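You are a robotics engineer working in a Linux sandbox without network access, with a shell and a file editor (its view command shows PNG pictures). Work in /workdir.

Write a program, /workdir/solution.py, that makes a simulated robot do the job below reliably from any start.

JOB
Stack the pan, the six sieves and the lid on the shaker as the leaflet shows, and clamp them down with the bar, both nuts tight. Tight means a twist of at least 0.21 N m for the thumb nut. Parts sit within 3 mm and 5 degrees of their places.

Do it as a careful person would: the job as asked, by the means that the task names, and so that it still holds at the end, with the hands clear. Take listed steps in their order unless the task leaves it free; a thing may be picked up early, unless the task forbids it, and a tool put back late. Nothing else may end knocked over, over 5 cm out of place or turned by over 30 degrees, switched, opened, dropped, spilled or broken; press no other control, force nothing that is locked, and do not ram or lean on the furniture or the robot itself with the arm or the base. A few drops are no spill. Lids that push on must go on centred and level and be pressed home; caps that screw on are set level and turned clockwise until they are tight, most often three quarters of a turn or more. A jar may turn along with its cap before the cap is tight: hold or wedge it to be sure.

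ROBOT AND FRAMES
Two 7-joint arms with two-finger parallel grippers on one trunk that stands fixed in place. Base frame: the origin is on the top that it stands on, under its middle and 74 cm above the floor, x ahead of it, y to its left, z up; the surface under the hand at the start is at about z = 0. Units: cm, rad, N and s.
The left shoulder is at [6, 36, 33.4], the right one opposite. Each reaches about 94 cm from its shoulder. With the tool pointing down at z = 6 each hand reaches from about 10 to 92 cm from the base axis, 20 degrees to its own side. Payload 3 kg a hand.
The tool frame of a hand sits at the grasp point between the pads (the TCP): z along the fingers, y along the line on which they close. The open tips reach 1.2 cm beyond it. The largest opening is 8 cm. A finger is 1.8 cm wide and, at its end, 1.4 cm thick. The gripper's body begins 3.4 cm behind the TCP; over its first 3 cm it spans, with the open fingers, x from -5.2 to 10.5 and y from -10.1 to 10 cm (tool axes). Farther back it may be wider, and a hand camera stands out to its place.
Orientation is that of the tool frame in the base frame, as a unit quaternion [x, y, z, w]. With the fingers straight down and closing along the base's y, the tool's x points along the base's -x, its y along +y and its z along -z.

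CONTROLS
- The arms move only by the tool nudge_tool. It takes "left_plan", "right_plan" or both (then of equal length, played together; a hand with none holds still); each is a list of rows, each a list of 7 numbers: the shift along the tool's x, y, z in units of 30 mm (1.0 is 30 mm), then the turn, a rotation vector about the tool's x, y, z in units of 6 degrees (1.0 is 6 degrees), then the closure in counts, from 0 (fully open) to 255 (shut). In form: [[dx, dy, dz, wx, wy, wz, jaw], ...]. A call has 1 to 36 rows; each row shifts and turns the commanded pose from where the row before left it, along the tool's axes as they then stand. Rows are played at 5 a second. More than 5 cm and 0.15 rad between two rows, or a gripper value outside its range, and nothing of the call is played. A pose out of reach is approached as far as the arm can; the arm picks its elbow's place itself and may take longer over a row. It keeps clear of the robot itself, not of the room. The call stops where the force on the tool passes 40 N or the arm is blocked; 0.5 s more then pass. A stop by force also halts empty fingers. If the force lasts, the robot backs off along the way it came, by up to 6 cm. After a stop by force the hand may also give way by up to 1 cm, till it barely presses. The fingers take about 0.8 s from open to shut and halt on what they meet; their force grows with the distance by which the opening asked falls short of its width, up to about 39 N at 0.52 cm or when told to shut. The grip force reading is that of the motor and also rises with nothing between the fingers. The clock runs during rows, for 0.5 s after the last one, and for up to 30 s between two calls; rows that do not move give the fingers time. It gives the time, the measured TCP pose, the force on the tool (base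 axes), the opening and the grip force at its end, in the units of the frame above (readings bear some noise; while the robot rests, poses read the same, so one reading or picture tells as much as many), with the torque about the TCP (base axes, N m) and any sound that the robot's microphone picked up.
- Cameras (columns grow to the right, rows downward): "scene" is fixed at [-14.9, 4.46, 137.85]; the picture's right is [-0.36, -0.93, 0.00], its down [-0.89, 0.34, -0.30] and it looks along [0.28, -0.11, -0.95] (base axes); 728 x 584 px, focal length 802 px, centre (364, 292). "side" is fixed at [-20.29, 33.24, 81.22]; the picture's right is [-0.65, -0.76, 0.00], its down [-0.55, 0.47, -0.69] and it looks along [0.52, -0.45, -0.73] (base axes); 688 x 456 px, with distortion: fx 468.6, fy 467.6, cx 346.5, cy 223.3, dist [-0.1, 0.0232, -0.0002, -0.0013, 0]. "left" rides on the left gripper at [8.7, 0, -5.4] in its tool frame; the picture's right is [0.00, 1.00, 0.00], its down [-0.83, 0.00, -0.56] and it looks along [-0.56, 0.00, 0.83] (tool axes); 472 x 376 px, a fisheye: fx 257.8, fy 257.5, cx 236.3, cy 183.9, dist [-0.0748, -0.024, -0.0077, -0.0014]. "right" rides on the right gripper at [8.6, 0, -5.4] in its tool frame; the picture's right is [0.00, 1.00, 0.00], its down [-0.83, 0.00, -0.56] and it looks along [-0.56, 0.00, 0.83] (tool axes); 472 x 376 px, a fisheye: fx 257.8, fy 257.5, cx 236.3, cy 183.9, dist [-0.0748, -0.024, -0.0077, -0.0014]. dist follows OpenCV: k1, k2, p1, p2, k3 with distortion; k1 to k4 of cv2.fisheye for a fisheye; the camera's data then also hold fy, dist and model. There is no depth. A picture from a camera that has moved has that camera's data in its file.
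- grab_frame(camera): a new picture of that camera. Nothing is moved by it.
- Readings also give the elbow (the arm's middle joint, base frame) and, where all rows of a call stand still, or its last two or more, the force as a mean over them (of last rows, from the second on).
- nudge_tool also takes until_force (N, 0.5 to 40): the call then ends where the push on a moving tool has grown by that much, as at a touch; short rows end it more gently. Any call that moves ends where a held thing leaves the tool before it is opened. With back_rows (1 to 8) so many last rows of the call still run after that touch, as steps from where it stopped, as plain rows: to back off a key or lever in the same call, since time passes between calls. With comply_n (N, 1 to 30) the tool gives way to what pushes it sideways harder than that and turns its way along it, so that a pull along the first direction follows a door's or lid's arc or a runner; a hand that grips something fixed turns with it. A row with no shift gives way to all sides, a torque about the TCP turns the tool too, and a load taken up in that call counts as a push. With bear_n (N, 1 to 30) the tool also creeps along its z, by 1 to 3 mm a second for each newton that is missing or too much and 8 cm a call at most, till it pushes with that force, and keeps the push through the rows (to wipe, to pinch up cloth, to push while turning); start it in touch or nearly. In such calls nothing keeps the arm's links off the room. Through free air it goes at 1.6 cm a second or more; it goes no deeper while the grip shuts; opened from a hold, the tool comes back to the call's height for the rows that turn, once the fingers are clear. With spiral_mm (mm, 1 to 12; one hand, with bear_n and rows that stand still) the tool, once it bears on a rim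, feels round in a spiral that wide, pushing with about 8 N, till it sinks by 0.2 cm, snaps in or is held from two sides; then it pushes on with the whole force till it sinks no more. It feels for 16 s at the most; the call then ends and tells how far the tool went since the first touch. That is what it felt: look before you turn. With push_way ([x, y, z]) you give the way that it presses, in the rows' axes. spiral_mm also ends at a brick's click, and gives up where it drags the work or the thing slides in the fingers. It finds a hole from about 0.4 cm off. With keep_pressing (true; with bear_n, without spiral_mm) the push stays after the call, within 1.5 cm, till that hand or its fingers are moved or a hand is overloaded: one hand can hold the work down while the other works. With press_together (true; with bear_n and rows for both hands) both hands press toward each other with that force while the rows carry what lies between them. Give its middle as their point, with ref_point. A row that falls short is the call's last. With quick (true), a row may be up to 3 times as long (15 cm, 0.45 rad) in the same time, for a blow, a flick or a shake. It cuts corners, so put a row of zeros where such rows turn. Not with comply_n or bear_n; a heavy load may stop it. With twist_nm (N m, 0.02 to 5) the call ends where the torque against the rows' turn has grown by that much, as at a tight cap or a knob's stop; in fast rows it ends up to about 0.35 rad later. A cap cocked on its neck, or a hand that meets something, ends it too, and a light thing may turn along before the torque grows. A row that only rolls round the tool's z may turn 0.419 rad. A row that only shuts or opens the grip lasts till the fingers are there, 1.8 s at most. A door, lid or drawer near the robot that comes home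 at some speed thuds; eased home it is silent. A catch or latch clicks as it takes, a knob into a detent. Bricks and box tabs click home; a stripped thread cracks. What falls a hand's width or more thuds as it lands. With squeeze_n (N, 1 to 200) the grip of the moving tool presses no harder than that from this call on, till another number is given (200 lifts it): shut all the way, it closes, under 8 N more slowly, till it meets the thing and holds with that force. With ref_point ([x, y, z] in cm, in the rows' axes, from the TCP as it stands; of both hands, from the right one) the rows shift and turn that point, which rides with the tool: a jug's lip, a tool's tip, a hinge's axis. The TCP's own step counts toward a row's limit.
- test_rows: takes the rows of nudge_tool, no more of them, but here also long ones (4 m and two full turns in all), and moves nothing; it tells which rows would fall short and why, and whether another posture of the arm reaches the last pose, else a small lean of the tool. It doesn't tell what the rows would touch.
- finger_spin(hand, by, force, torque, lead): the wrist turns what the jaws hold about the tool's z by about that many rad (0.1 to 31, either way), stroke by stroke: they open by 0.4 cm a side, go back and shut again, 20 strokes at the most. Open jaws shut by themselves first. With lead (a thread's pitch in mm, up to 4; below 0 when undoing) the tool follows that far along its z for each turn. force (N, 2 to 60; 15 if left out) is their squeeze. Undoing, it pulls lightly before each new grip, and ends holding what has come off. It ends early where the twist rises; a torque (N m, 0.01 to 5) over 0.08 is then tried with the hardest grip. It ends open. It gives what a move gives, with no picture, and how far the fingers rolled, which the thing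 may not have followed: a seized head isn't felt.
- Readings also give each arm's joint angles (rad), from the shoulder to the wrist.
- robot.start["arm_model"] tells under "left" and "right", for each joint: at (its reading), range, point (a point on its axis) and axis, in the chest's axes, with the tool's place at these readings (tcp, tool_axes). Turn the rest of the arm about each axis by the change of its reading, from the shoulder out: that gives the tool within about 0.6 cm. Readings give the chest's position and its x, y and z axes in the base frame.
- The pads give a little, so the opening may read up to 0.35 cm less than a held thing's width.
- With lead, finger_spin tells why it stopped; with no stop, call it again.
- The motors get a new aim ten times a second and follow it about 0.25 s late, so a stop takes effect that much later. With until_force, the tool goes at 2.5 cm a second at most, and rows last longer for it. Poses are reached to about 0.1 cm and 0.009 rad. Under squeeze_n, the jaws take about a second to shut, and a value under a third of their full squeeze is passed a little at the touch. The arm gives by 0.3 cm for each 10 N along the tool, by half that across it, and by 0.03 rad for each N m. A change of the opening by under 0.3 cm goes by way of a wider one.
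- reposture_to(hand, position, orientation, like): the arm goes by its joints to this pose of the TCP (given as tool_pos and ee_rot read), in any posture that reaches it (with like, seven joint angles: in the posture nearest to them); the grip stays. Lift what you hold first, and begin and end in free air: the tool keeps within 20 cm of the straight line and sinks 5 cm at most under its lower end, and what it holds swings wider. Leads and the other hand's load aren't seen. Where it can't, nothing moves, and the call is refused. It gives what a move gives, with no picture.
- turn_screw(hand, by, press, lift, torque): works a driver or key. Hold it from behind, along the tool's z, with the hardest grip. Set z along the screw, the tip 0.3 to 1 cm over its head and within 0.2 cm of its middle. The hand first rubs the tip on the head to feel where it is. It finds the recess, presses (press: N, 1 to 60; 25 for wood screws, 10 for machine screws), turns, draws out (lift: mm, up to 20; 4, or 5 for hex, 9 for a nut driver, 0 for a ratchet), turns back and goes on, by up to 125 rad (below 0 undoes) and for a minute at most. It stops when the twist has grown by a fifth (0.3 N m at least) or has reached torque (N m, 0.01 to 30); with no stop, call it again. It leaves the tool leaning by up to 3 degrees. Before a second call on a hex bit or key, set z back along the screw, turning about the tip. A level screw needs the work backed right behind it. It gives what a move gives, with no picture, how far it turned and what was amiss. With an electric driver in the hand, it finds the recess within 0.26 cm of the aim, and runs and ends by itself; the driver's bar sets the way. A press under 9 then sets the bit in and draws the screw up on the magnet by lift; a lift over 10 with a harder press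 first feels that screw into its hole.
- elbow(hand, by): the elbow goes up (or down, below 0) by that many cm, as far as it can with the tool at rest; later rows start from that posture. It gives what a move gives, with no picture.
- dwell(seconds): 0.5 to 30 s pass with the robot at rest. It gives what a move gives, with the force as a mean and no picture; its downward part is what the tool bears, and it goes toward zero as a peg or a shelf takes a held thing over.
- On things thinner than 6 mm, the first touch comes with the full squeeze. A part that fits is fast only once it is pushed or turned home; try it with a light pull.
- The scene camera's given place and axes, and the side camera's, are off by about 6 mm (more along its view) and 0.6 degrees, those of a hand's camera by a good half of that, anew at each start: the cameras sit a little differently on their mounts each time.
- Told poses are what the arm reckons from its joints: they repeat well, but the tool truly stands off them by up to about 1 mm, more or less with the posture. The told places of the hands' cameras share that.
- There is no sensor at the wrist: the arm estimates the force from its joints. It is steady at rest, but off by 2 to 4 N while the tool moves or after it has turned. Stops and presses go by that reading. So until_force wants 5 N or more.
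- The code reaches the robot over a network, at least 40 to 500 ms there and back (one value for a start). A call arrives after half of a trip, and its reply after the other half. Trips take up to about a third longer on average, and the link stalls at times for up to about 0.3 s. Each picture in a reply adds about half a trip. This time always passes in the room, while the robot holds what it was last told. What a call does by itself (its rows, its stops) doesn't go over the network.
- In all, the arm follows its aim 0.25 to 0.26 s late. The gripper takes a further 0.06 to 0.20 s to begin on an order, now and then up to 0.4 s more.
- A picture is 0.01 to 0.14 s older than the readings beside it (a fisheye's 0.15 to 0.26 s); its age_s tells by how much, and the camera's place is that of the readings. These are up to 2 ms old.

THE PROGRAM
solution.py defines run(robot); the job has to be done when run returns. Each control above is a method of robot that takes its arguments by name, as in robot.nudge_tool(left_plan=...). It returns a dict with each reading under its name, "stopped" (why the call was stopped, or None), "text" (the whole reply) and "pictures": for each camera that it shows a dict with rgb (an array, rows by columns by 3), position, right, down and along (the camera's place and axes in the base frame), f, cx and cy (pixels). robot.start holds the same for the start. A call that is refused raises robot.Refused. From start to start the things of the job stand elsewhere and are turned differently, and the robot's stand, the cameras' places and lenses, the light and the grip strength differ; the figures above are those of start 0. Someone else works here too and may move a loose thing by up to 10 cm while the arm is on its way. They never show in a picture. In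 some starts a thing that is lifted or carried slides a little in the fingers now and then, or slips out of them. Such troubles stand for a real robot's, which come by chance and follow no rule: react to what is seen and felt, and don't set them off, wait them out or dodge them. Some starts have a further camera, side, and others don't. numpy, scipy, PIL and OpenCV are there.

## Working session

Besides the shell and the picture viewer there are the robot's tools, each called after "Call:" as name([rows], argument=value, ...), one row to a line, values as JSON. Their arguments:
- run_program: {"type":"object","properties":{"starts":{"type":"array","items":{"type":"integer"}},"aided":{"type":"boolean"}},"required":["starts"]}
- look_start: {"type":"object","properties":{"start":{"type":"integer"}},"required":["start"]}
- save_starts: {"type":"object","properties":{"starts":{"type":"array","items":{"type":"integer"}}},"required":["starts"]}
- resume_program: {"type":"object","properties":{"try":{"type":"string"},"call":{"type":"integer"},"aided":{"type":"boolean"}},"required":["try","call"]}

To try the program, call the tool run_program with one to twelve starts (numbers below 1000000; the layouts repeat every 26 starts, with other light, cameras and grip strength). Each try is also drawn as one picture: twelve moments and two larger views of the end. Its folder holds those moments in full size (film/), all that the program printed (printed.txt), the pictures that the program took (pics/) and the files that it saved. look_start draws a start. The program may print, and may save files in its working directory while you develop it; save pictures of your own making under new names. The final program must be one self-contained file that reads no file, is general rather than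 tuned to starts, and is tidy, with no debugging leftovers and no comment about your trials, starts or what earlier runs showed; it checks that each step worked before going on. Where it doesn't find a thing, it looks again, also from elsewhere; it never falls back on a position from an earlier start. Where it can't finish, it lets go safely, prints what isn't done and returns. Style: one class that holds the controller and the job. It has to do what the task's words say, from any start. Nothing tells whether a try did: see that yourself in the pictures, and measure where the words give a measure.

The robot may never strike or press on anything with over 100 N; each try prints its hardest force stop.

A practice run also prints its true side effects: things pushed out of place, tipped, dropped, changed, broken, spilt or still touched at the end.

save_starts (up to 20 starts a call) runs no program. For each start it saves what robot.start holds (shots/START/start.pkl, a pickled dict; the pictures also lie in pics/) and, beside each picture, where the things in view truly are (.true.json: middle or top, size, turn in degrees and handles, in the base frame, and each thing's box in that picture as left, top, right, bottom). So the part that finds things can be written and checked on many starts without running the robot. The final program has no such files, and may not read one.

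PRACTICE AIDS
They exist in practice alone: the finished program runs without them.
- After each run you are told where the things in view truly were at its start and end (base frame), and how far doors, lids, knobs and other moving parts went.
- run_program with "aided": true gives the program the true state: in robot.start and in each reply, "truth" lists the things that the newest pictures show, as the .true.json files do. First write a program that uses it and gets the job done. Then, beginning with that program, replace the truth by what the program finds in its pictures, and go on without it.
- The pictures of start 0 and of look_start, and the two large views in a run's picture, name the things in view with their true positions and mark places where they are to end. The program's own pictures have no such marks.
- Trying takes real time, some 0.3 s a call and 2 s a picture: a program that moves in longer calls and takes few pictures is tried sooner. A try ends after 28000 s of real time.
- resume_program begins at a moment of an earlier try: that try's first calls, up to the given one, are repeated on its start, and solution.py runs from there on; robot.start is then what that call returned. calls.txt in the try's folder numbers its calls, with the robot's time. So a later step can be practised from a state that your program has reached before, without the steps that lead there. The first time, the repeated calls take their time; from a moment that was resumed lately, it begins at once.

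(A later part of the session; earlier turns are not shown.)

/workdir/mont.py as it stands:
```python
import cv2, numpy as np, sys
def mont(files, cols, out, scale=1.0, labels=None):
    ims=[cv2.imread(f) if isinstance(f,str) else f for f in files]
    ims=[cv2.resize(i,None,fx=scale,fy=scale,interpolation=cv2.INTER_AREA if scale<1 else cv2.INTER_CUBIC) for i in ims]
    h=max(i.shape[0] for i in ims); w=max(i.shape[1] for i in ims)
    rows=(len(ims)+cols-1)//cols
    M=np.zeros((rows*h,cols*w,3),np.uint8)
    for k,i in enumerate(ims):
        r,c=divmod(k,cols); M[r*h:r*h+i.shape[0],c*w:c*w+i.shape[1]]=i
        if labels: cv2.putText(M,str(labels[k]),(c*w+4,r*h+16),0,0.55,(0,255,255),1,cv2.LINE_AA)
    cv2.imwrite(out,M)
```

View /workdir/runs/003_start20/pics/000_side.png

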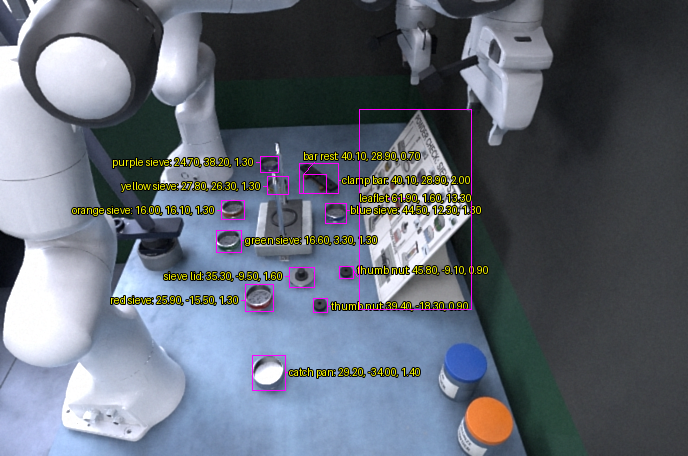

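```bash
cd /workdir; python3 -c "
from mont import *
mont([f'shots/{i}/pics/000_side.png' for i in range(1,10)],3,'v/a.png',0.95,list(range(1,10)))
import pickle
for i in range(26):
    s=pickle.load(open(f'shots/{i}/start.pkl','rb'))
    print(i, [(c, p['position'].round(1).tolist(), p['rgb'].shape[:2], p['f'], p.get('model')) for c,p in s['pictures'].items() if c in ('scene','side')])
for i in range(26):
    s=pickle.load(open(f'shots/{i}/start.pkl','rb'))
    print(i, [(c, (p['position']-s[c+'_tool_pos']).round(1).tolist(), p['along'].round(2).tolist(), p['rgb'].shape[:2], p['f'], p.get('model')) for c,p in s['pictures'].items() if c in ('left','right')], s['left_ee_rot'], s['right_ee_rot'])
"
```

```text
0 [('scene', [-14.9, 4.5, 137.8], (584, 728), 802.3, None), ('side', [-20.3, 33.2, 81.2], (456, 688), 468.6, 'radial')]
1 [('scene', [-8.5, 1.9, 114.8], (584, 728), 704.4, None), ('side', [21.5, -70.5, 87.7], (456, 688), 419.1, 'radial')]
2 [('scene', [-13.3, -2.2, 113.1], (584, 728), 783.3, None), ('side', [21.6, -62.2, 101.4], (456, 688), 489.7, 'radial')]
3 [('scene', [5.9, -4.1, 115.6], (584, 728), 766.4, None), ('side', [61.7, -73.0, 76.6], (456, 688), 445.1, 'radial')]
4 [('scene', [8.6, -2.2, 117.3], (584, 728), 802.3, None), ('side', [-27.4, -96.1, 99.6], (456, 688), 567.1, 'radial')]
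5 [('scene', [-8.5, -3.3, 115.0], (584, 728), 802.3, None), ('side', [35.1, -63.3, 97.9], (456, 688), 497.2, 'radial')]
6 [('scene', [13.0, 5.3, 117.7], (584, 728), 690.6, None), ('side', [5.0, -74.9, 87.0], (456, 688), 435.8, 'radial')]
7 [('scene', [-5.6, -4.0, 110.0], (584, 728), 468.2, None), ('side', [54.6, -43.1, 96.6], (456, 688), 567.1, 'radial')]
8 [('scene', [-7.6, 6.4, 110.7], (584, 728), 557.8, None), ('side', [50.8, -91.7, 109.0], (456, 688), 567.1, 'radial')]
9 [('scene', [0.6, 13.7, 108.9], (584, 728), 613.1, None), ('side', [39.8, -68.4, 81.1], (456, 688), 436.4, 'radial')]
10 [('scene', [1.5, 2.2, 118.4], (584, 728), 751.9, None), ('side', [37.2, -101.5, 99.5], (456, 688), 567.1, 'radial')]
11 [('scene', [-8.3, 3.9, 109.9], (584, 728), 543.8, None), ('side', [45.9, -70.4, 80.5], (456, 688), 528.7, 'radial')]
12 [('scene', [-10.9, 12.5, 111.5], (584, 728), 531.1, None), ('side', [51.7, -56.8, 83.0], (456, 688), 464.7, 'radial')]
13 [('scene', [2.5, -7.9, 114.7], (584, 728), 549.6, None), ('side', [56.3, -79.8, 105.8], (456, 688), 567.1, 'radial')]
14 [('scene', [2.6, -5.1, 113.4], (584, 728), 529.7, None), ('side', [28.2, -98.3, 90.4], (456, 688), 567.1, 'radial')]
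15 [('scene', [51.9, 43.0, 112.7], (584, 728), 673.0, None), ('side', [-17.2, -40.3, 110.4], (456, 688), 567.1, 'radial')]
16 [('scene', [6.5, 7.0, 113.1], (584, 728), 671.8, None), ('side', [39.0, -64.9, 72.5], (456, 688), 438.5, 'radial')]
17 [('scene', [-7.9, -15.7, 110.9], (584, 728), 595.7, None), ('side', [40.8, -67.2, 88.9], (456, 688), 477.9, 'radial')]
18 [('scene', [-0.2, -5.0, 115.4], (584, 728), 736.9, None), ('side', [47.8, -72.1, 119.4], (456, 688), 567.1, 'radial')]
19 [('scene', [-13.1, -1.8, 147.9], (584, 728), 802.3, None), ('side', [33.4, -67.3, 84.6], (456, 688), 460.9, 'radial')]
20 [('scene', [-16.5, 0.6, 140.1], (584, 728), 802.3, None), ('side', [41.1, -73.8, 74.4], (456, 688), 412.4, 'radial')]
21 [('scene', [1.7, 10.3, 117.4], (584, 728), 790.3, None), ('side', [45.4, -72.5, 107.5], (456, 688), 567.1, 'radial')]
22 [('scene', [42.8, 26.7, 117.6], (584, 728), 689.9, None), ('side', [-65.2, -54.8, 69.3], (456, 688), 567.1, 'radial')]
23 [('scene', [-0.8, 7.2, 109.2], (584, 728), 735.9, None), ('side', [25.4, -83.0, 70.3], (456, 688), 432.9, 'radial')]
24 [('scene', [5.5, -1.3, 112.0], (584, 728), 580.1, None), ('side', [20.5, -80.9, 71.3], (456, 688), 465.5, 'radial')]
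25 [('scene', [-0.4, 4.3, 118.5], (584, 728), 666.4, None), ('side', [36.9, -73.3, 79.9], (456, 688), 423.8, 'radial')]
0 [('right', [-8.7, -0.0, 5.4], [0.56, 0.0, -0.83], (376, 472), 257.8, 'fisheye'), ('left', [-8.7, 0.0, 5.4], [0.56, -0.0, -0.83], (376, 472), 257.8, 'fisheye')] [0.0, 1.0, 0.0, 0.0] [0.0, 1.0, 0.0, 0.0]
1 [('right', [-8.7, -0.0, 5.3], [0.56, -0.0, -0.83], (376, 472), 257.8, 'fisheye'), ('left', [-8.6, 0.0, 5.4], [0.56, 0.0, -0.83], (376, 472), 257.8, 'fisheye')] [0.0, 1.0, 0.001, -0.001] [0.0, 1.0, 0.0, -0.001]
2 [('right', [-8.7, 0.0, 5.3], [0.56, -0.0, -0.83], (376, 472), 257.8, 'fisheye'), ('left', [-8.7, 0.0, 5.4], [0.56, 0.0, -0.83], (376, 472), 257.8, 'fisheye')] [-0.001, 1.0, 0.0, 0.0] [0.0, 1.0, -0.002, 0.001]
3 [('right', [-8.7, 0.0, 5.3], [0.56, -0.0, -0.83], (376, 472), 257.8, 'fisheye'), ('left', [-8.6, -0.0, 5.4], [0.56, -0.0, -0.83], (376, 472), 257.8, 'fisheye')] [0.001, 1.0, 0.0, 0.0] [0.0, 1.0, 0.0, 0.0]
4 [('right', [-8.6, -0.1, 5.3], [0.56, 0.0, -0.83], (376, 472), 257.8, 'fisheye'), ('left', [-8.7, 0.1, 5.4], [0.56, 0.0, -0.83], (376, 472), 257.8, 'fisheye')] [0.0, 1.0, 0.0, 0.0] [-0.001, 1.0, 0.0, 0.0]
5 [('right', [-8.7, 0.0, 5.3], [0.56, -0.0, -0.83], (376, 472), 257.8, 'fisheye'), ('left', [-8.6, 0.0, 5.4], [0.56, -0.0, -0.83], (376, 472), 257.8, 'fisheye')] [0.0, 1.0, 0.0, 0.0] [0.0, 1.0, 0.0, 0.0]
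6 [('right', [-8.7, -0.0, 5.3], [0.56, 0.0, -0.83], (376, 472), 257.8, 'fisheye'), ('left', [-8.6, -0.0, 5.4], [0.56, 0.0, -0.83], (376, 472), 257.8, 'fisheye')] [0.0, 1.0, 0.0, 0.0] [-0.001, 1.0, 0.0, -0.001]
7 [('right', [-8.6, 0.0, 5.3], [0.56, -0.0, -0.83], (376, 472), 257.8, 'fisheye'), ('left', [-8.7, 0.0, 5.4], [0.56, -0.0, -0.83], (376, 472), 257.8, 'fisheye')] [0.0, 1.0, 0.0, 0.0] [0.0, 1.0, 0.0, 0.0]
8 [('right', [-8.6, -0.0, 5.3], [0.56, -0.0, -0.83], (376, 472), 257.8, 'fisheye'), ('left', [-8.7, 0.0, 5.4], [0.56, -0.0, -0.83], (376, 472), 257.8, 'fisheye')] [0.0, 1.0, 0.0, 0.0] [0.0, 1.0, 0.0, 0.0]
9 [('right', [-8.6, -0.0, 5.3], [0.56, 0.0, -0.83], (376, 472), 257.8, 'fisheye'), ('left', [-8.7, -0.0, 5.4], [0.56, -0.0, -0.83], (376, 472), 257.8, 'fisheye')] [0.0, 1.0, 0.0, 0.0] [0.0, 1.0, 0.0, 0.0]
10 [('right', [-8.7, -0.1, 5.3], [0.56, -0.0, -0.83], (376, 472), 257.8, 'fisheye'), ('left', [-8.7, 0.0, 5.4], [0.56, -0.0, -0.83], (376, 472), 257.8, 'fisheye')] [0.0, 1.0, 0.0, 0.0] [-0.001, 1.0, -0.001, 0.0]
11 [('right', [-8.7, 0.1, 5.3], [0.56, 0.0, -0.83], (376, 472), 257.8, 'fisheye'), ('left', [-8.6, -0.0, 5.4], [0.56, 0.0, -0.83], (376, 472), 257.8, 'fisheye')] [-0.002, 1.0, 0.0, 0.0] [-0.001, 1.0, -0.001, -0.001]
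12 [('right', [-8.7, -0.1, 5.3], [0.56, 0.0, -0.83], (376, 472), 257.8, 'fisheye'), ('left', [-8.7, 0.1, 5.4], [0.56, 0.0, -0.83], (376, 472), 257.8, 'fisheye')] [0.0, 1.0, 0.0, 0.0] [-0.001, 1.0, 0.0, 0.0]
13 [('right', [-8.6, 0.1, 5.4], [0.56, 0.0, -0.83], (376, 472), 257.8, 'fisheye'), ('left', [-8.6, -0.0, 5.4], [0.56, 0.0, -0.83], (376, 472), 257.8, 'fisheye')] [0.001, 1.0, 0.002, 0.0] [0.0, 1.0, 0.0, 0.0]
14 [('right', [-8.7, 0.0, 5.4], [0.56, 0.0, -0.83], (376, 472), 257.8, 'fisheye'), ('left', [-8.6, -0.0, 5.4], [0.56, 0.0, -0.83], (376, 472), 257.8, 'fisheye')] [0.001, 1.0, 0.001, 0.0] [-0.001, 1.0, 0.0, -0.001]
15 [('right', [-8.7, 0.0, 5.3], [0.56, 0.0, -0.83], (376, 472), 257.8, 'fisheye'), ('left', [-8.6, -0.0, 5.4], [0.56, 0.0, -0.83], (376, 472), 257.8, 'fisheye')] [0.0, 1.0, 0.0, 0.0] [0.0, 1.0, 0.0, 0.0]
16 [('right', [-8.6, -0.0, 5.3], [0.56, -0.0, -0.83], (376, 472), 257.8, 'fisheye'), ('left', [-8.7, 0.0, 5.4], [0.56, -0.0, -0.83], (376, 472), 257.8, 'fisheye')] [0.0, 1.0, 0.0, 0.0] [0.0, 1.0, 0.0, 0.0]
17 [('right', [-8.6, -0.0, 5.3], [0.56, 0.0, -0.83], (376, 472), 257.8, 'fisheye'), ('left', [-8.7, 0.0, 5.4], [0.56, -0.0, -0.83], (376, 472), 257.8, 'fisheye')] [0.001, 1.0, 0.0, 0.0] [-0.001, 1.0, 0.0, 0.0]
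18 [('right', [-8.7, 0.0, 5.3], [0.56, 0.0, -0.83], (376, 472), 257.8, 'fisheye'), ('left', [-8.7, -0.1, 5.4], [0.56, 0.0, -0.83], (376, 472), 257.8, 'fisheye')] [0.0, 1.0, 0.001, -0.001] [0.0, 1.0, 0.0, 0.0]
19 [('right', [-8.7, -0.0, 5.4], [0.56, -0.0, -0.83], (376, 472), 257.8, 'fisheye'), ('left', [-8.7, 0.1, 5.4], [0.56, -0.0, -0.83], (376, 472), 257.8, 'fisheye')] [0.001, 1.0, 0.0, 0.001] [0.001, 1.0, 0.0, -0.001]
20 [('right', [-8.6, -0.0, 5.3], [0.56, -0.0, -0.83], (376, 472), 257.8, 'fisheye'), ('left', [-8.7, 0.0, 5.4], [0.56, 0.0, -0.83], (376, 472), 257.8, 'fisheye')] [0.0, 1.0, 0.0, 0.001] [0.0, 1.0, 0.0, 0.0]
21 [('right', [-8.6, -0.0, 5.3], [0.56, -0.0, -0.83], (376, 472), 257.8, 'fisheye'), ('left', [-8.7, 0.0, 5.4], [0.56, -0.0, -0.83], (376, 472), 257.8, 'fisheye')] [0.0, 1.0, 0.0, 0.0] [0.0, 1.0, 0.0, 0.0]
22 [('right', [-8.7, 0.0, 5.4], [0.56, -0.0, -0.83], (376, 472), 257.8, 'fisheye'), ('left', [-8.6, -0.0, 5.4], [0.56, 0.0, -0.83], (376, 472), 257.8, 'fisheye')] [0.0, 1.0, 0.0, 0.0] [0.001, 1.0, 0.0, -0.001]
23 [('right', [-8.7, -0.1, 5.3], [0.56, -0.0, -0.83], (376, 472), 257.8, 'fisheye'), ('left', [-8.7, 0.1, 5.4], [0.56, -0.0, -0.83], (376, 472), 257.8, 'fisheye')] [0.0, 1.0, 0.0, 0.0] [0.0, 1.0, 0.0, 0.0]
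24 [('right', [-8.6, 0.0, 5.3], [0.56, 0.0, -0.83], (376, 472), 257.8, 'fisheye'), ('left', [-8.7, -0.0, 5.4], [0.56, -0.0, -0.83], (376, 472), 257.8, 'fisheye')] [0.0, 1.0, 0.0, 0.001] [0.001, 1.0, 0.001, 0.0]
25 [('right', [-8.7, 0.0, 5.3], [0.56, -0.0, -0.83], (376, 472), 257.8, 'fisheye'), ('left', [-8.6, -0.0, 5.4], [0.56, -0.0, -0.83], (376, 472), 257.8, 'fisheye')] [0.0, 1.0, 0.0, 0.001] [0.0, 1.0, 0.0, 0.0]
```

View /workdir/v/a.png

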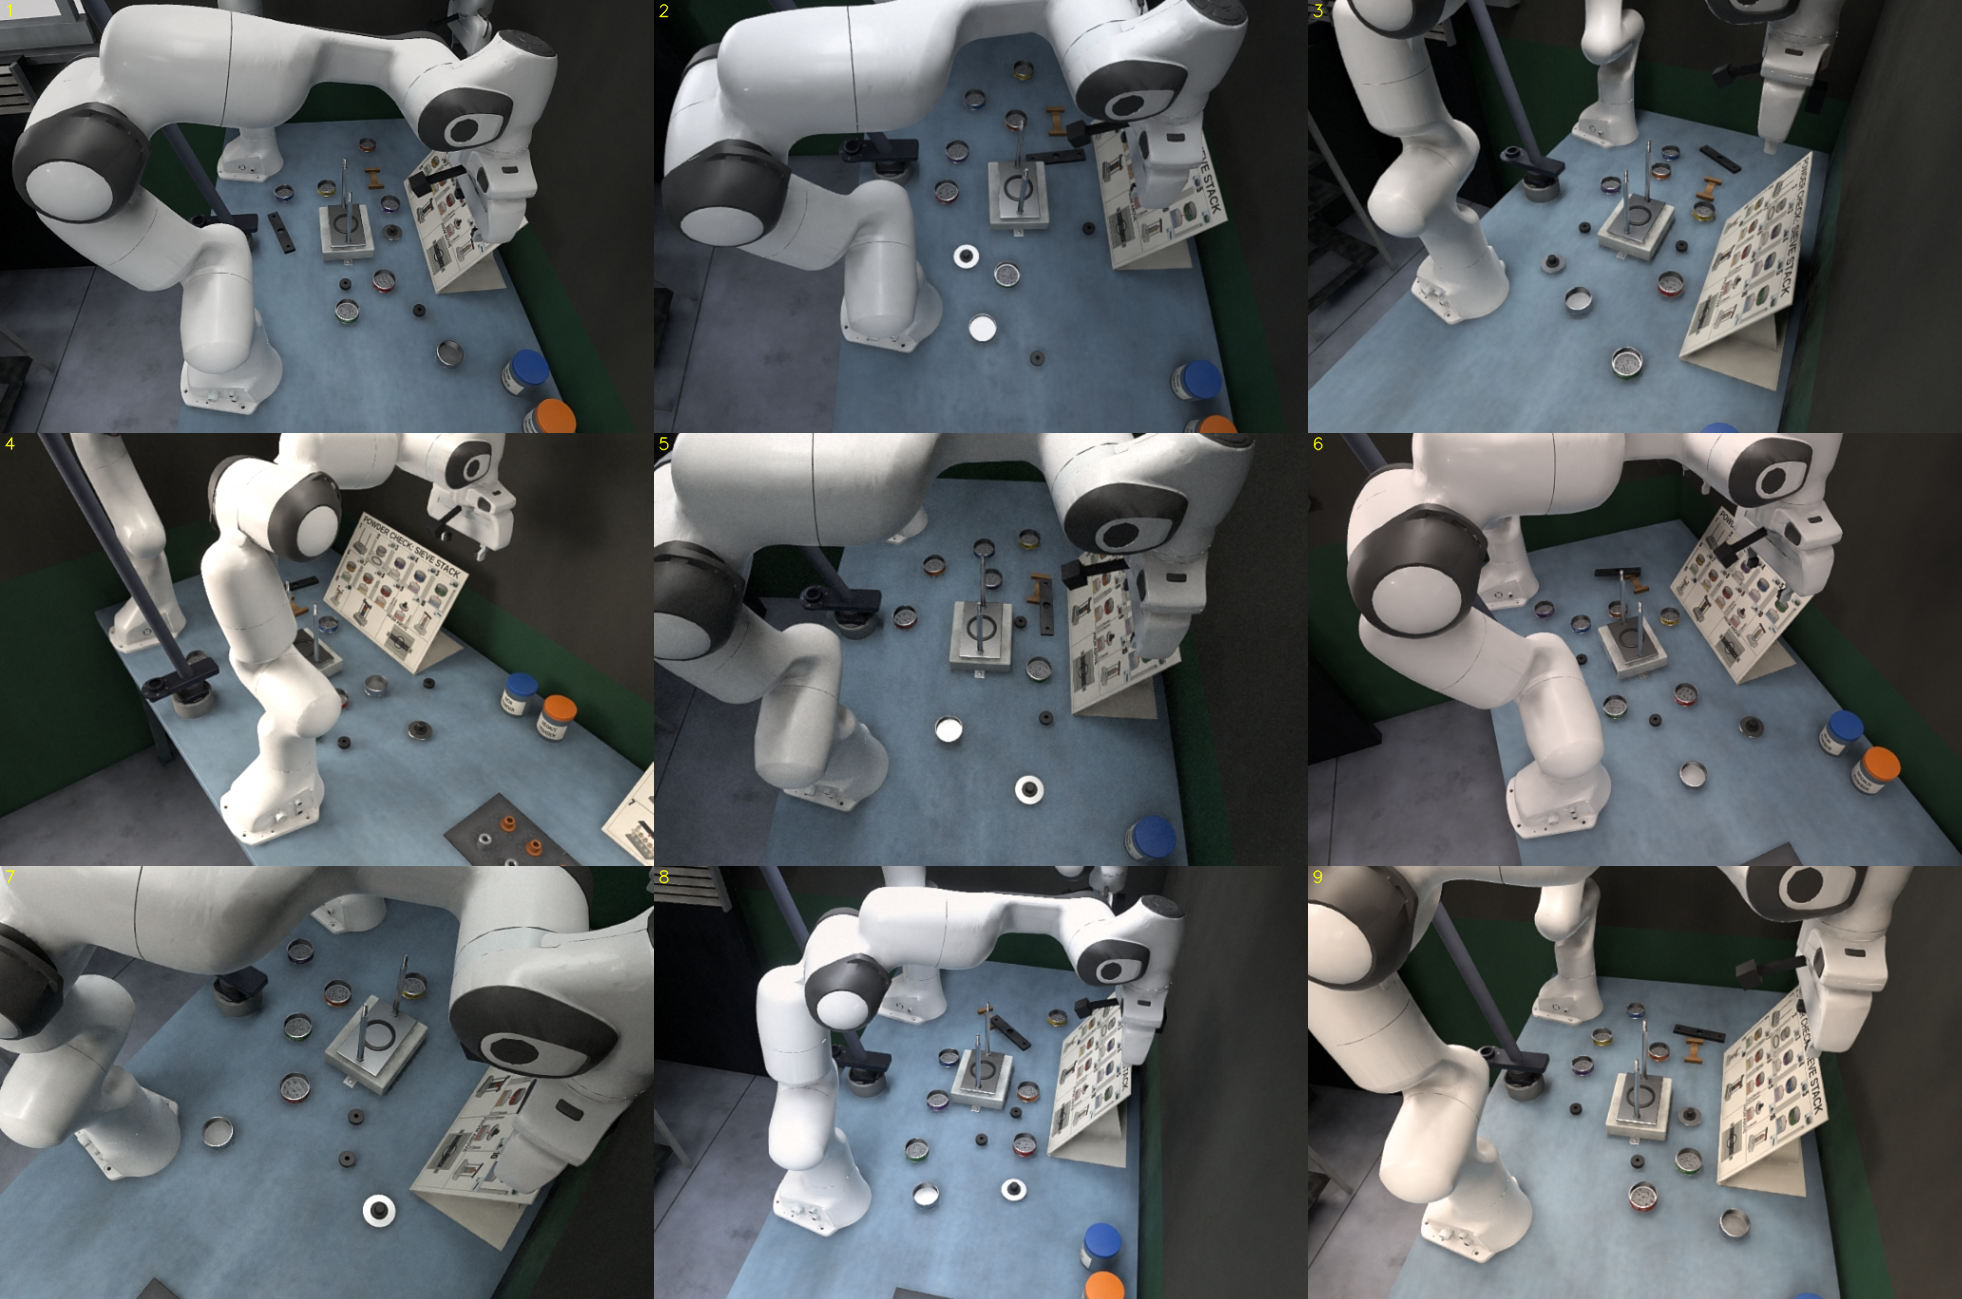

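```bash
cd /workdir; cat > solution.py <<'E'
import numpy as np, os, time, pickle
from scipy.spatial.transform import Rotation as Rot, Slerp

def pose(yaw=0,pitch=0):
    # yaw about base z; pitch>0 points the fingers forward (+x when yaw 0)
    return Rot.from_euler('z',yaw,degrees=True)*Rot.from_euler('y',-pitch,degrees=True)*Rot.from_quat([0,1,0,0])
class R:
    def __init__(s,robot):
        s.r=robot; s.s=robot.start; s.jaw={'left':0,'right':0}
    def cur(s,h): return np.array(s.s[h+'_tool_pos']), Rot.from_quat(s.s[h+'_ee_rot'])
    def go(s,h,p,q,step=4.0,**k):
        p0,q0=s.cur(h); p=np.array(p,float)
        rv=(q0.inv()*q).as_rotvec()
        n=int(max(1,np.ceil(np.linalg.norm(p-p0)/step),np.ceil(np.linalg.norm(rv)/0.14)))
        rows=[];c=q0
        for i in range(n):
            rows.append([*(c.inv().apply((p-p0)/n)/3),*(np.degrees(rv/n)/6),s.jaw[h]]); c=c*Rot.from_rotvec(rv/n)
        t=time.time()
        s.s=s.r.nudge_tool(**{h+'_plan':[[float(x) for x in r] for r in rows]},**k)
        print(h,p,'->',s.s[h+'_tool_pos'],np.degrees((s.cur(h)[1].inv()*q).as_rotvec()).round(2),s.s['stopped'],list(s.s['pictures']),round(time.time()-t,2),s.s['clock'])
    def pic(s,c):
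        t=time.time(); r=s.r.grab_frame(camera=c); print('pic',c,round(time.time()-t,2),r.keys()); return r
def run(robot):
    print(os.getcwd(), os.listdir('.'))
    r=R(robot)
    r.go('right',[40,-25,40],pose())
    print(r.s['text'])
    r.go('left',[40,25,40],pose())
    print(r.pic('scene')['text'])
    r.go('right',[30,-20,25],pose()); r.pic('right')
    r.go('right',[34,-20,14],pose()); r.pic('right')
    r.go('right',[29,-16,20],pose(90,30)); r.pic('right')
    r.go('right',[29,-16,35],pose(90,30)); r.pic('right')
    r.go('right',[40,-5,38],pose(90,55)); r.pic('right')
    r.go('left',[40,25,40],pose(90)); r.pic('right')
    r.go('left',[40,25,40],pose(-90)); r.pic('right')
    r.go('right',[40,-25,40],pose())
    r.go('left',[25,20,30],pose()); r.pic('left')
    print(robot.test_rows(left_plan=[[0,0,0,0,0,30,0],[-20,0,0,0,0,0,0]])['text'])
E
```

```text
(no output)
```

Call:
run_program(starts=[20], aided=true)

```text
start 20: the program ran to its end; ended at 29 s after 21 calls; force stops 0; side effects: none; picture: runs/004_start20/film.png
truly, at the start (base frame, cm): catch pan middle [29.2, -34.0, 1.4], turned 120.0 degrees; purple sieve middle [24.7, 38.2, 1.3], turned -124.0 degrees; blue sieve middle [44.5, 12.3, 1.3], turned 77.0 degrees; green sieve middle [16.6, 3.3, 1.3], turned 164.0 degrees; yellow sieve middle [27.8, 26.3, 1.3], turned -180.0 degrees; orange sieve middle [16.0, 16.1, 1.3], turned 148.0 degrees; red sieve middle [25.9, -15.5, 1.3], turned -65.0 degrees; sieve lid middle [35.3, -9.5, 1.6], turned -68.0 degrees; clamp bar middle [40.1, 28.9, 2.0], turned -54.0 degrees; thumb nut middle [45.8, -9.1, 0.9], turned 39.0 degrees; thumb nut middle [39.4, -18.3, 0.9], turned -122.0 degrees; leaflet middle [61.9, 1.6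, 13.3], turned -89.0 degrees; bar rest middle [40.1, 28.9, 0.7], turned -54.0 degrees
truly, at the end (base frame, cm): catch pan middle [29.2, -34.0, 1.4], turned 120.0 degrees; purple sieve middle [24.7, 38.2, 1.3], turned -124.0 degrees; blue sieve middle [44.5, 12.3, 1.3], turned 77.0 degrees; green sieve middle [16.6, 3.3, 1.3], turned 164.0 degrees; yellow sieve middle [27.8, 26.3, 1.3], turned -180.0 degrees; orange sieve middle [16.0, 16.1, 1.3], turned 148.0 degrees; red sieve middle [25.9, -15.5, 1.3], turned -65.0 degrees; sieve lid middle [35.3, -9.5, 1.6], turned -68.0 degrees; clamp bar middle [40.1, 28.9, 2.0], turned -54.0 degrees; thumb nut middle [45.8, -9.1, 0.9], turned 39.0 degrees; thumb nut middle [39.4, -18.3, 0.9], turned -122.0 degrees; bar rest middle [40.1, 28.9, 0.7], turned -54.0 degrees; leaflet middle [61.9, 1.6, 13.3], turned -89.0 degrees
-25.  40.] -> [39.93, -25.05, 39.97] [ 0.11  0.23 -0.11] None [] 1.04 2.1
clock: 2.1
left_tool_pos: [63.52, 21.77, 37.21]
left_ee_rot: [0.0, 1.0, 0.0, 0.001]
left_force: [-1.3, 0.6, -0.8]
left_moment: [0.04, -0.17, 0.12]
left_width: 8.01
left_grip_force: 0.1
left_joint angles: [0.159, 0.108, 0.087, 1.827, -0.01, 1.204, 0.25]
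left_elbow: [17.29, 33.4, 63.89]
right_tool_pos: [39.93, -25.05, 39.97]
right_ee_rot: [0.001, 1.0, 0.001, 0.002]
right_force: [-0.5, 1.7, 0.5]
right_moment: [-0.24, -0.2, 0.18]
right_width: 8.01
right_grip_force: 0.1
right_joint angles: [0.209, -0.648, 0.086, 2.503, 0.054, 1.281, 0.262]
right_elbow: [-6.4, -37.89, 63.61]
right joints allow a turn about the tool's z of: [2.793, -5.061]
chest position: [0.0, 0.0, 33.4]
chest axes: [[1.0, -0.0001, 0.0], [0.0001, 1.0, 0.0], [0.0, 0.0, 1.0]]
left [40. 25. 40.] -> [39.95, 25.1, 39.93] [0.11 0.46 0.  ] None [] 0.94 4.0
pic scene 1.29 dict_keys(['stopped', 'text', 'taken', 'truth', 'pictures'])
taken
right [ 30. -20.  25.] -> [30.01, -20.01, 24.99] [-0.11  0.11 -0.11] None [] 0.95 6.1
pic right 1.16 dict_keys(['stopped', 'text', 'taken', 'truth', 'pictures'])
right [ 34. -20.  14.] -> [33.97, -19.92, 14.08] [ 0.   -0.23  0.  ] None [] 0.7 7.8
pic right 0.95 dict_keys(['stopped', 'text', 'taken', 'truth', 'pictures'])
right [ 29. -16.  20.] -> [30.76, -17.28, 18.04] [ -7.61  -7.59 -28.41] None [] 1.34 10.7
pic right 1.64 dict_keys(['stopped', 'text', 'taken', 'truth', 'pictures'])
right [ 29. -16.  35.] -> [29.01, -16.0, 34.99] [-0.11 -0.16  0.2 ] None [] 0.91 12.7
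pic right 1.23 dict_keys(['stopped', 'text', 'taken', 'truth', 'pictures'])
right [40. -5. 38.] -> [40.02, -4.92, 37.98] [ 0.4   0.2  -0.12] None [] 0.94 14.8
pic right 1.25 dict_keys(['stopped', 'text', 'taken', 'truth', 'pictures'])
left [40. 25. 40.] -> [40.05, 25.01, 39.99] [-0.08  0.24  0.4 ] None [] 1.49 18.2
pic right 1.39 dict_keys(['stopped', 'text', 'taken', 'truth', 'pictures'])
left [40. 25. 40.] -> [39.93, 25.08, 40.06] [  -0.19    0.37 -105.29] None [] 1.78 22.1
pic right 1.12 dict_keys(['stopped', 'text', 'taken', 'truth', 'pictures'])
right [ 40. -25.  40.] -> [39.89, -25.01, 40.03] [-0.11 -0.11 -0.46] None [] 1.63 25.8
left [25. 20. 30.] -> [37.52, 24.2, 38.39] [  0.59  -0.15 137.44] None [] 1.99 28.1
pic left 1.63 dict_keys(['stopped', 'text', 'taken', 'truth', 'pictures'])
left hand would fall short: row 2 (row 2: the arm is stretched; short by 16.5 cm and 0.0 rad; no clear posture reaches the last pose from here)
```

```bash
cd /workdir; ls -R runs/004_start20 | head -80; cat runs/004_start20/calls.txt | cut -c1-400; head -c 600 runs/004_start20/printed.txt
```

```text
runs/004_start20:
calls.txt
film
film.png
pics
printed.txt
solution.py

runs/004_start20/film:
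00_0s.png
01_0s.png
02_4s.png
03_4s.png
04_11s.png
05_11s.png
06_18s.png
07_18s.png
08_26s.png
09_26s.png
10_29s.png
11_29s.png

runs/004_start20/pics:
000_left.json
000_left.png
000_right.json
000_right.png
000_scene.json
000_scene.png
000_side.json
000_side.png
003_scene.json
003_scene.png
005_right.json
005_right.png
007_right.json
007_right.png
010_right.json
010_right.png
012_right.json
012_right.png
014_right.json
014_right.png
017_right.json
017_right.png
019_right.json
019_right.png
023_left.json
023_left.png
1 2.1 s nudge_tool
2 4.0 s nudge_tool
3 4.2 s grab_frame
4 6.1 s nudge_tool
5 6.3 s grab_frame
6 7.8 s nudge_tool
7 8.0 s grab_frame
8 10.7 s nudge_tool
9 10.9 s grab_frame
10 12.7 s nudge_tool
11 13.0 s grab_frame
12 14.8 s nudge_tool
13 15.0 s grab_frame
14 18.2 s nudge_tool
15 18.5 s grab_frame
16 22.1 s nudge_tool
17 22.3 s grab_frame
18 25.8 s nudge_tool
19 28.1 s nudge_tool
20 28.4 s grab_frame
21 28.8 s test_rows
/workdir/runs/004_start20 ['.link', 'solution.py', 'printed.txt', 'pics']
right [ 40. -25.  40.] -> [39.93, -25.05, 39.97] [ 0.11  0.23 -0.11] None [] 1.04 2.1
clock: 2.1
left_tool_pos: [63.52, 21.77, 37.21]
left_ee_rot: [0.0, 1.0, 0.0, 0.001]
left_force: [-1.3, 0.6, -0.8]
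left_moment: [0.04, -0.17, 0.12]
left_width: 8.01
left_grip_force: 0.1
left_joint angles: [0.159, 0.108, 0.087, 1.827, -0.01, 1.204, 0.25]
left_elbow: [17.29, 33.4, 63.89]
right_tool_pos: [39.93, -25.05, 39.97]
right_ee_rot: [0.001, 1.0, 0.001, 0.002]
right_force: [-0.5, 1.7, 0.5]
right_moment: [-0.24, -0.2, 0.18]
right_widt
```

View /workdir/runs/004_start20/film.png

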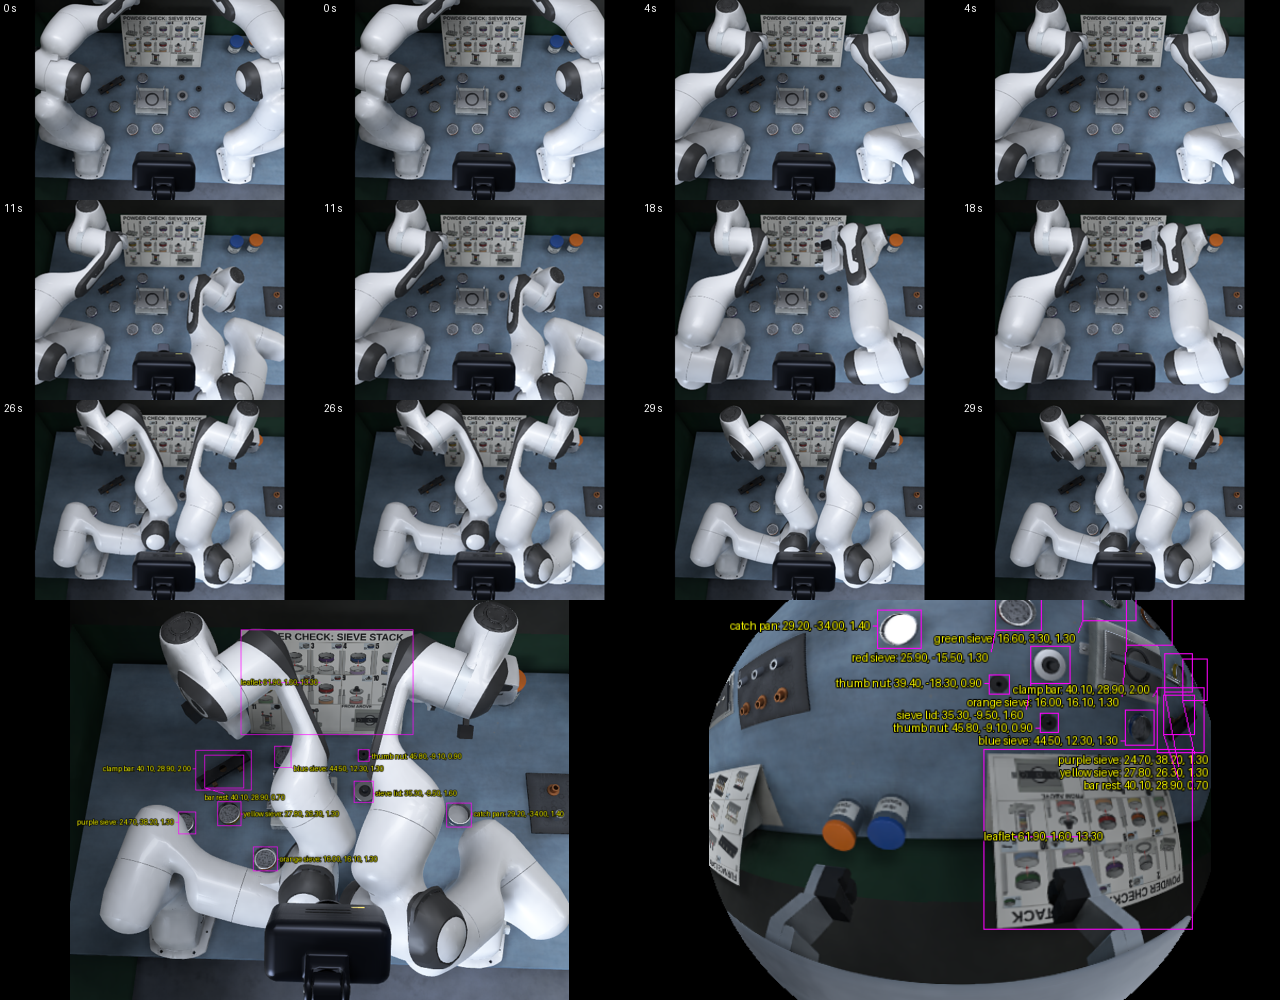

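```bash
cd /workdir; python3 -c "
from mont import *
import glob
f=sorted(glob.glob('runs/004_start20/pics/*right.png'))[1:]+['runs/004_start20/pics/023_left.png']
mont(f[:4],2,'v/a.png',2,[x[-13:] for x in f[:4]])
mont(f[4:],2,'v/b.png',2,[x[-13:] for x in f[4:]])
"
```

```text
(no output)
```

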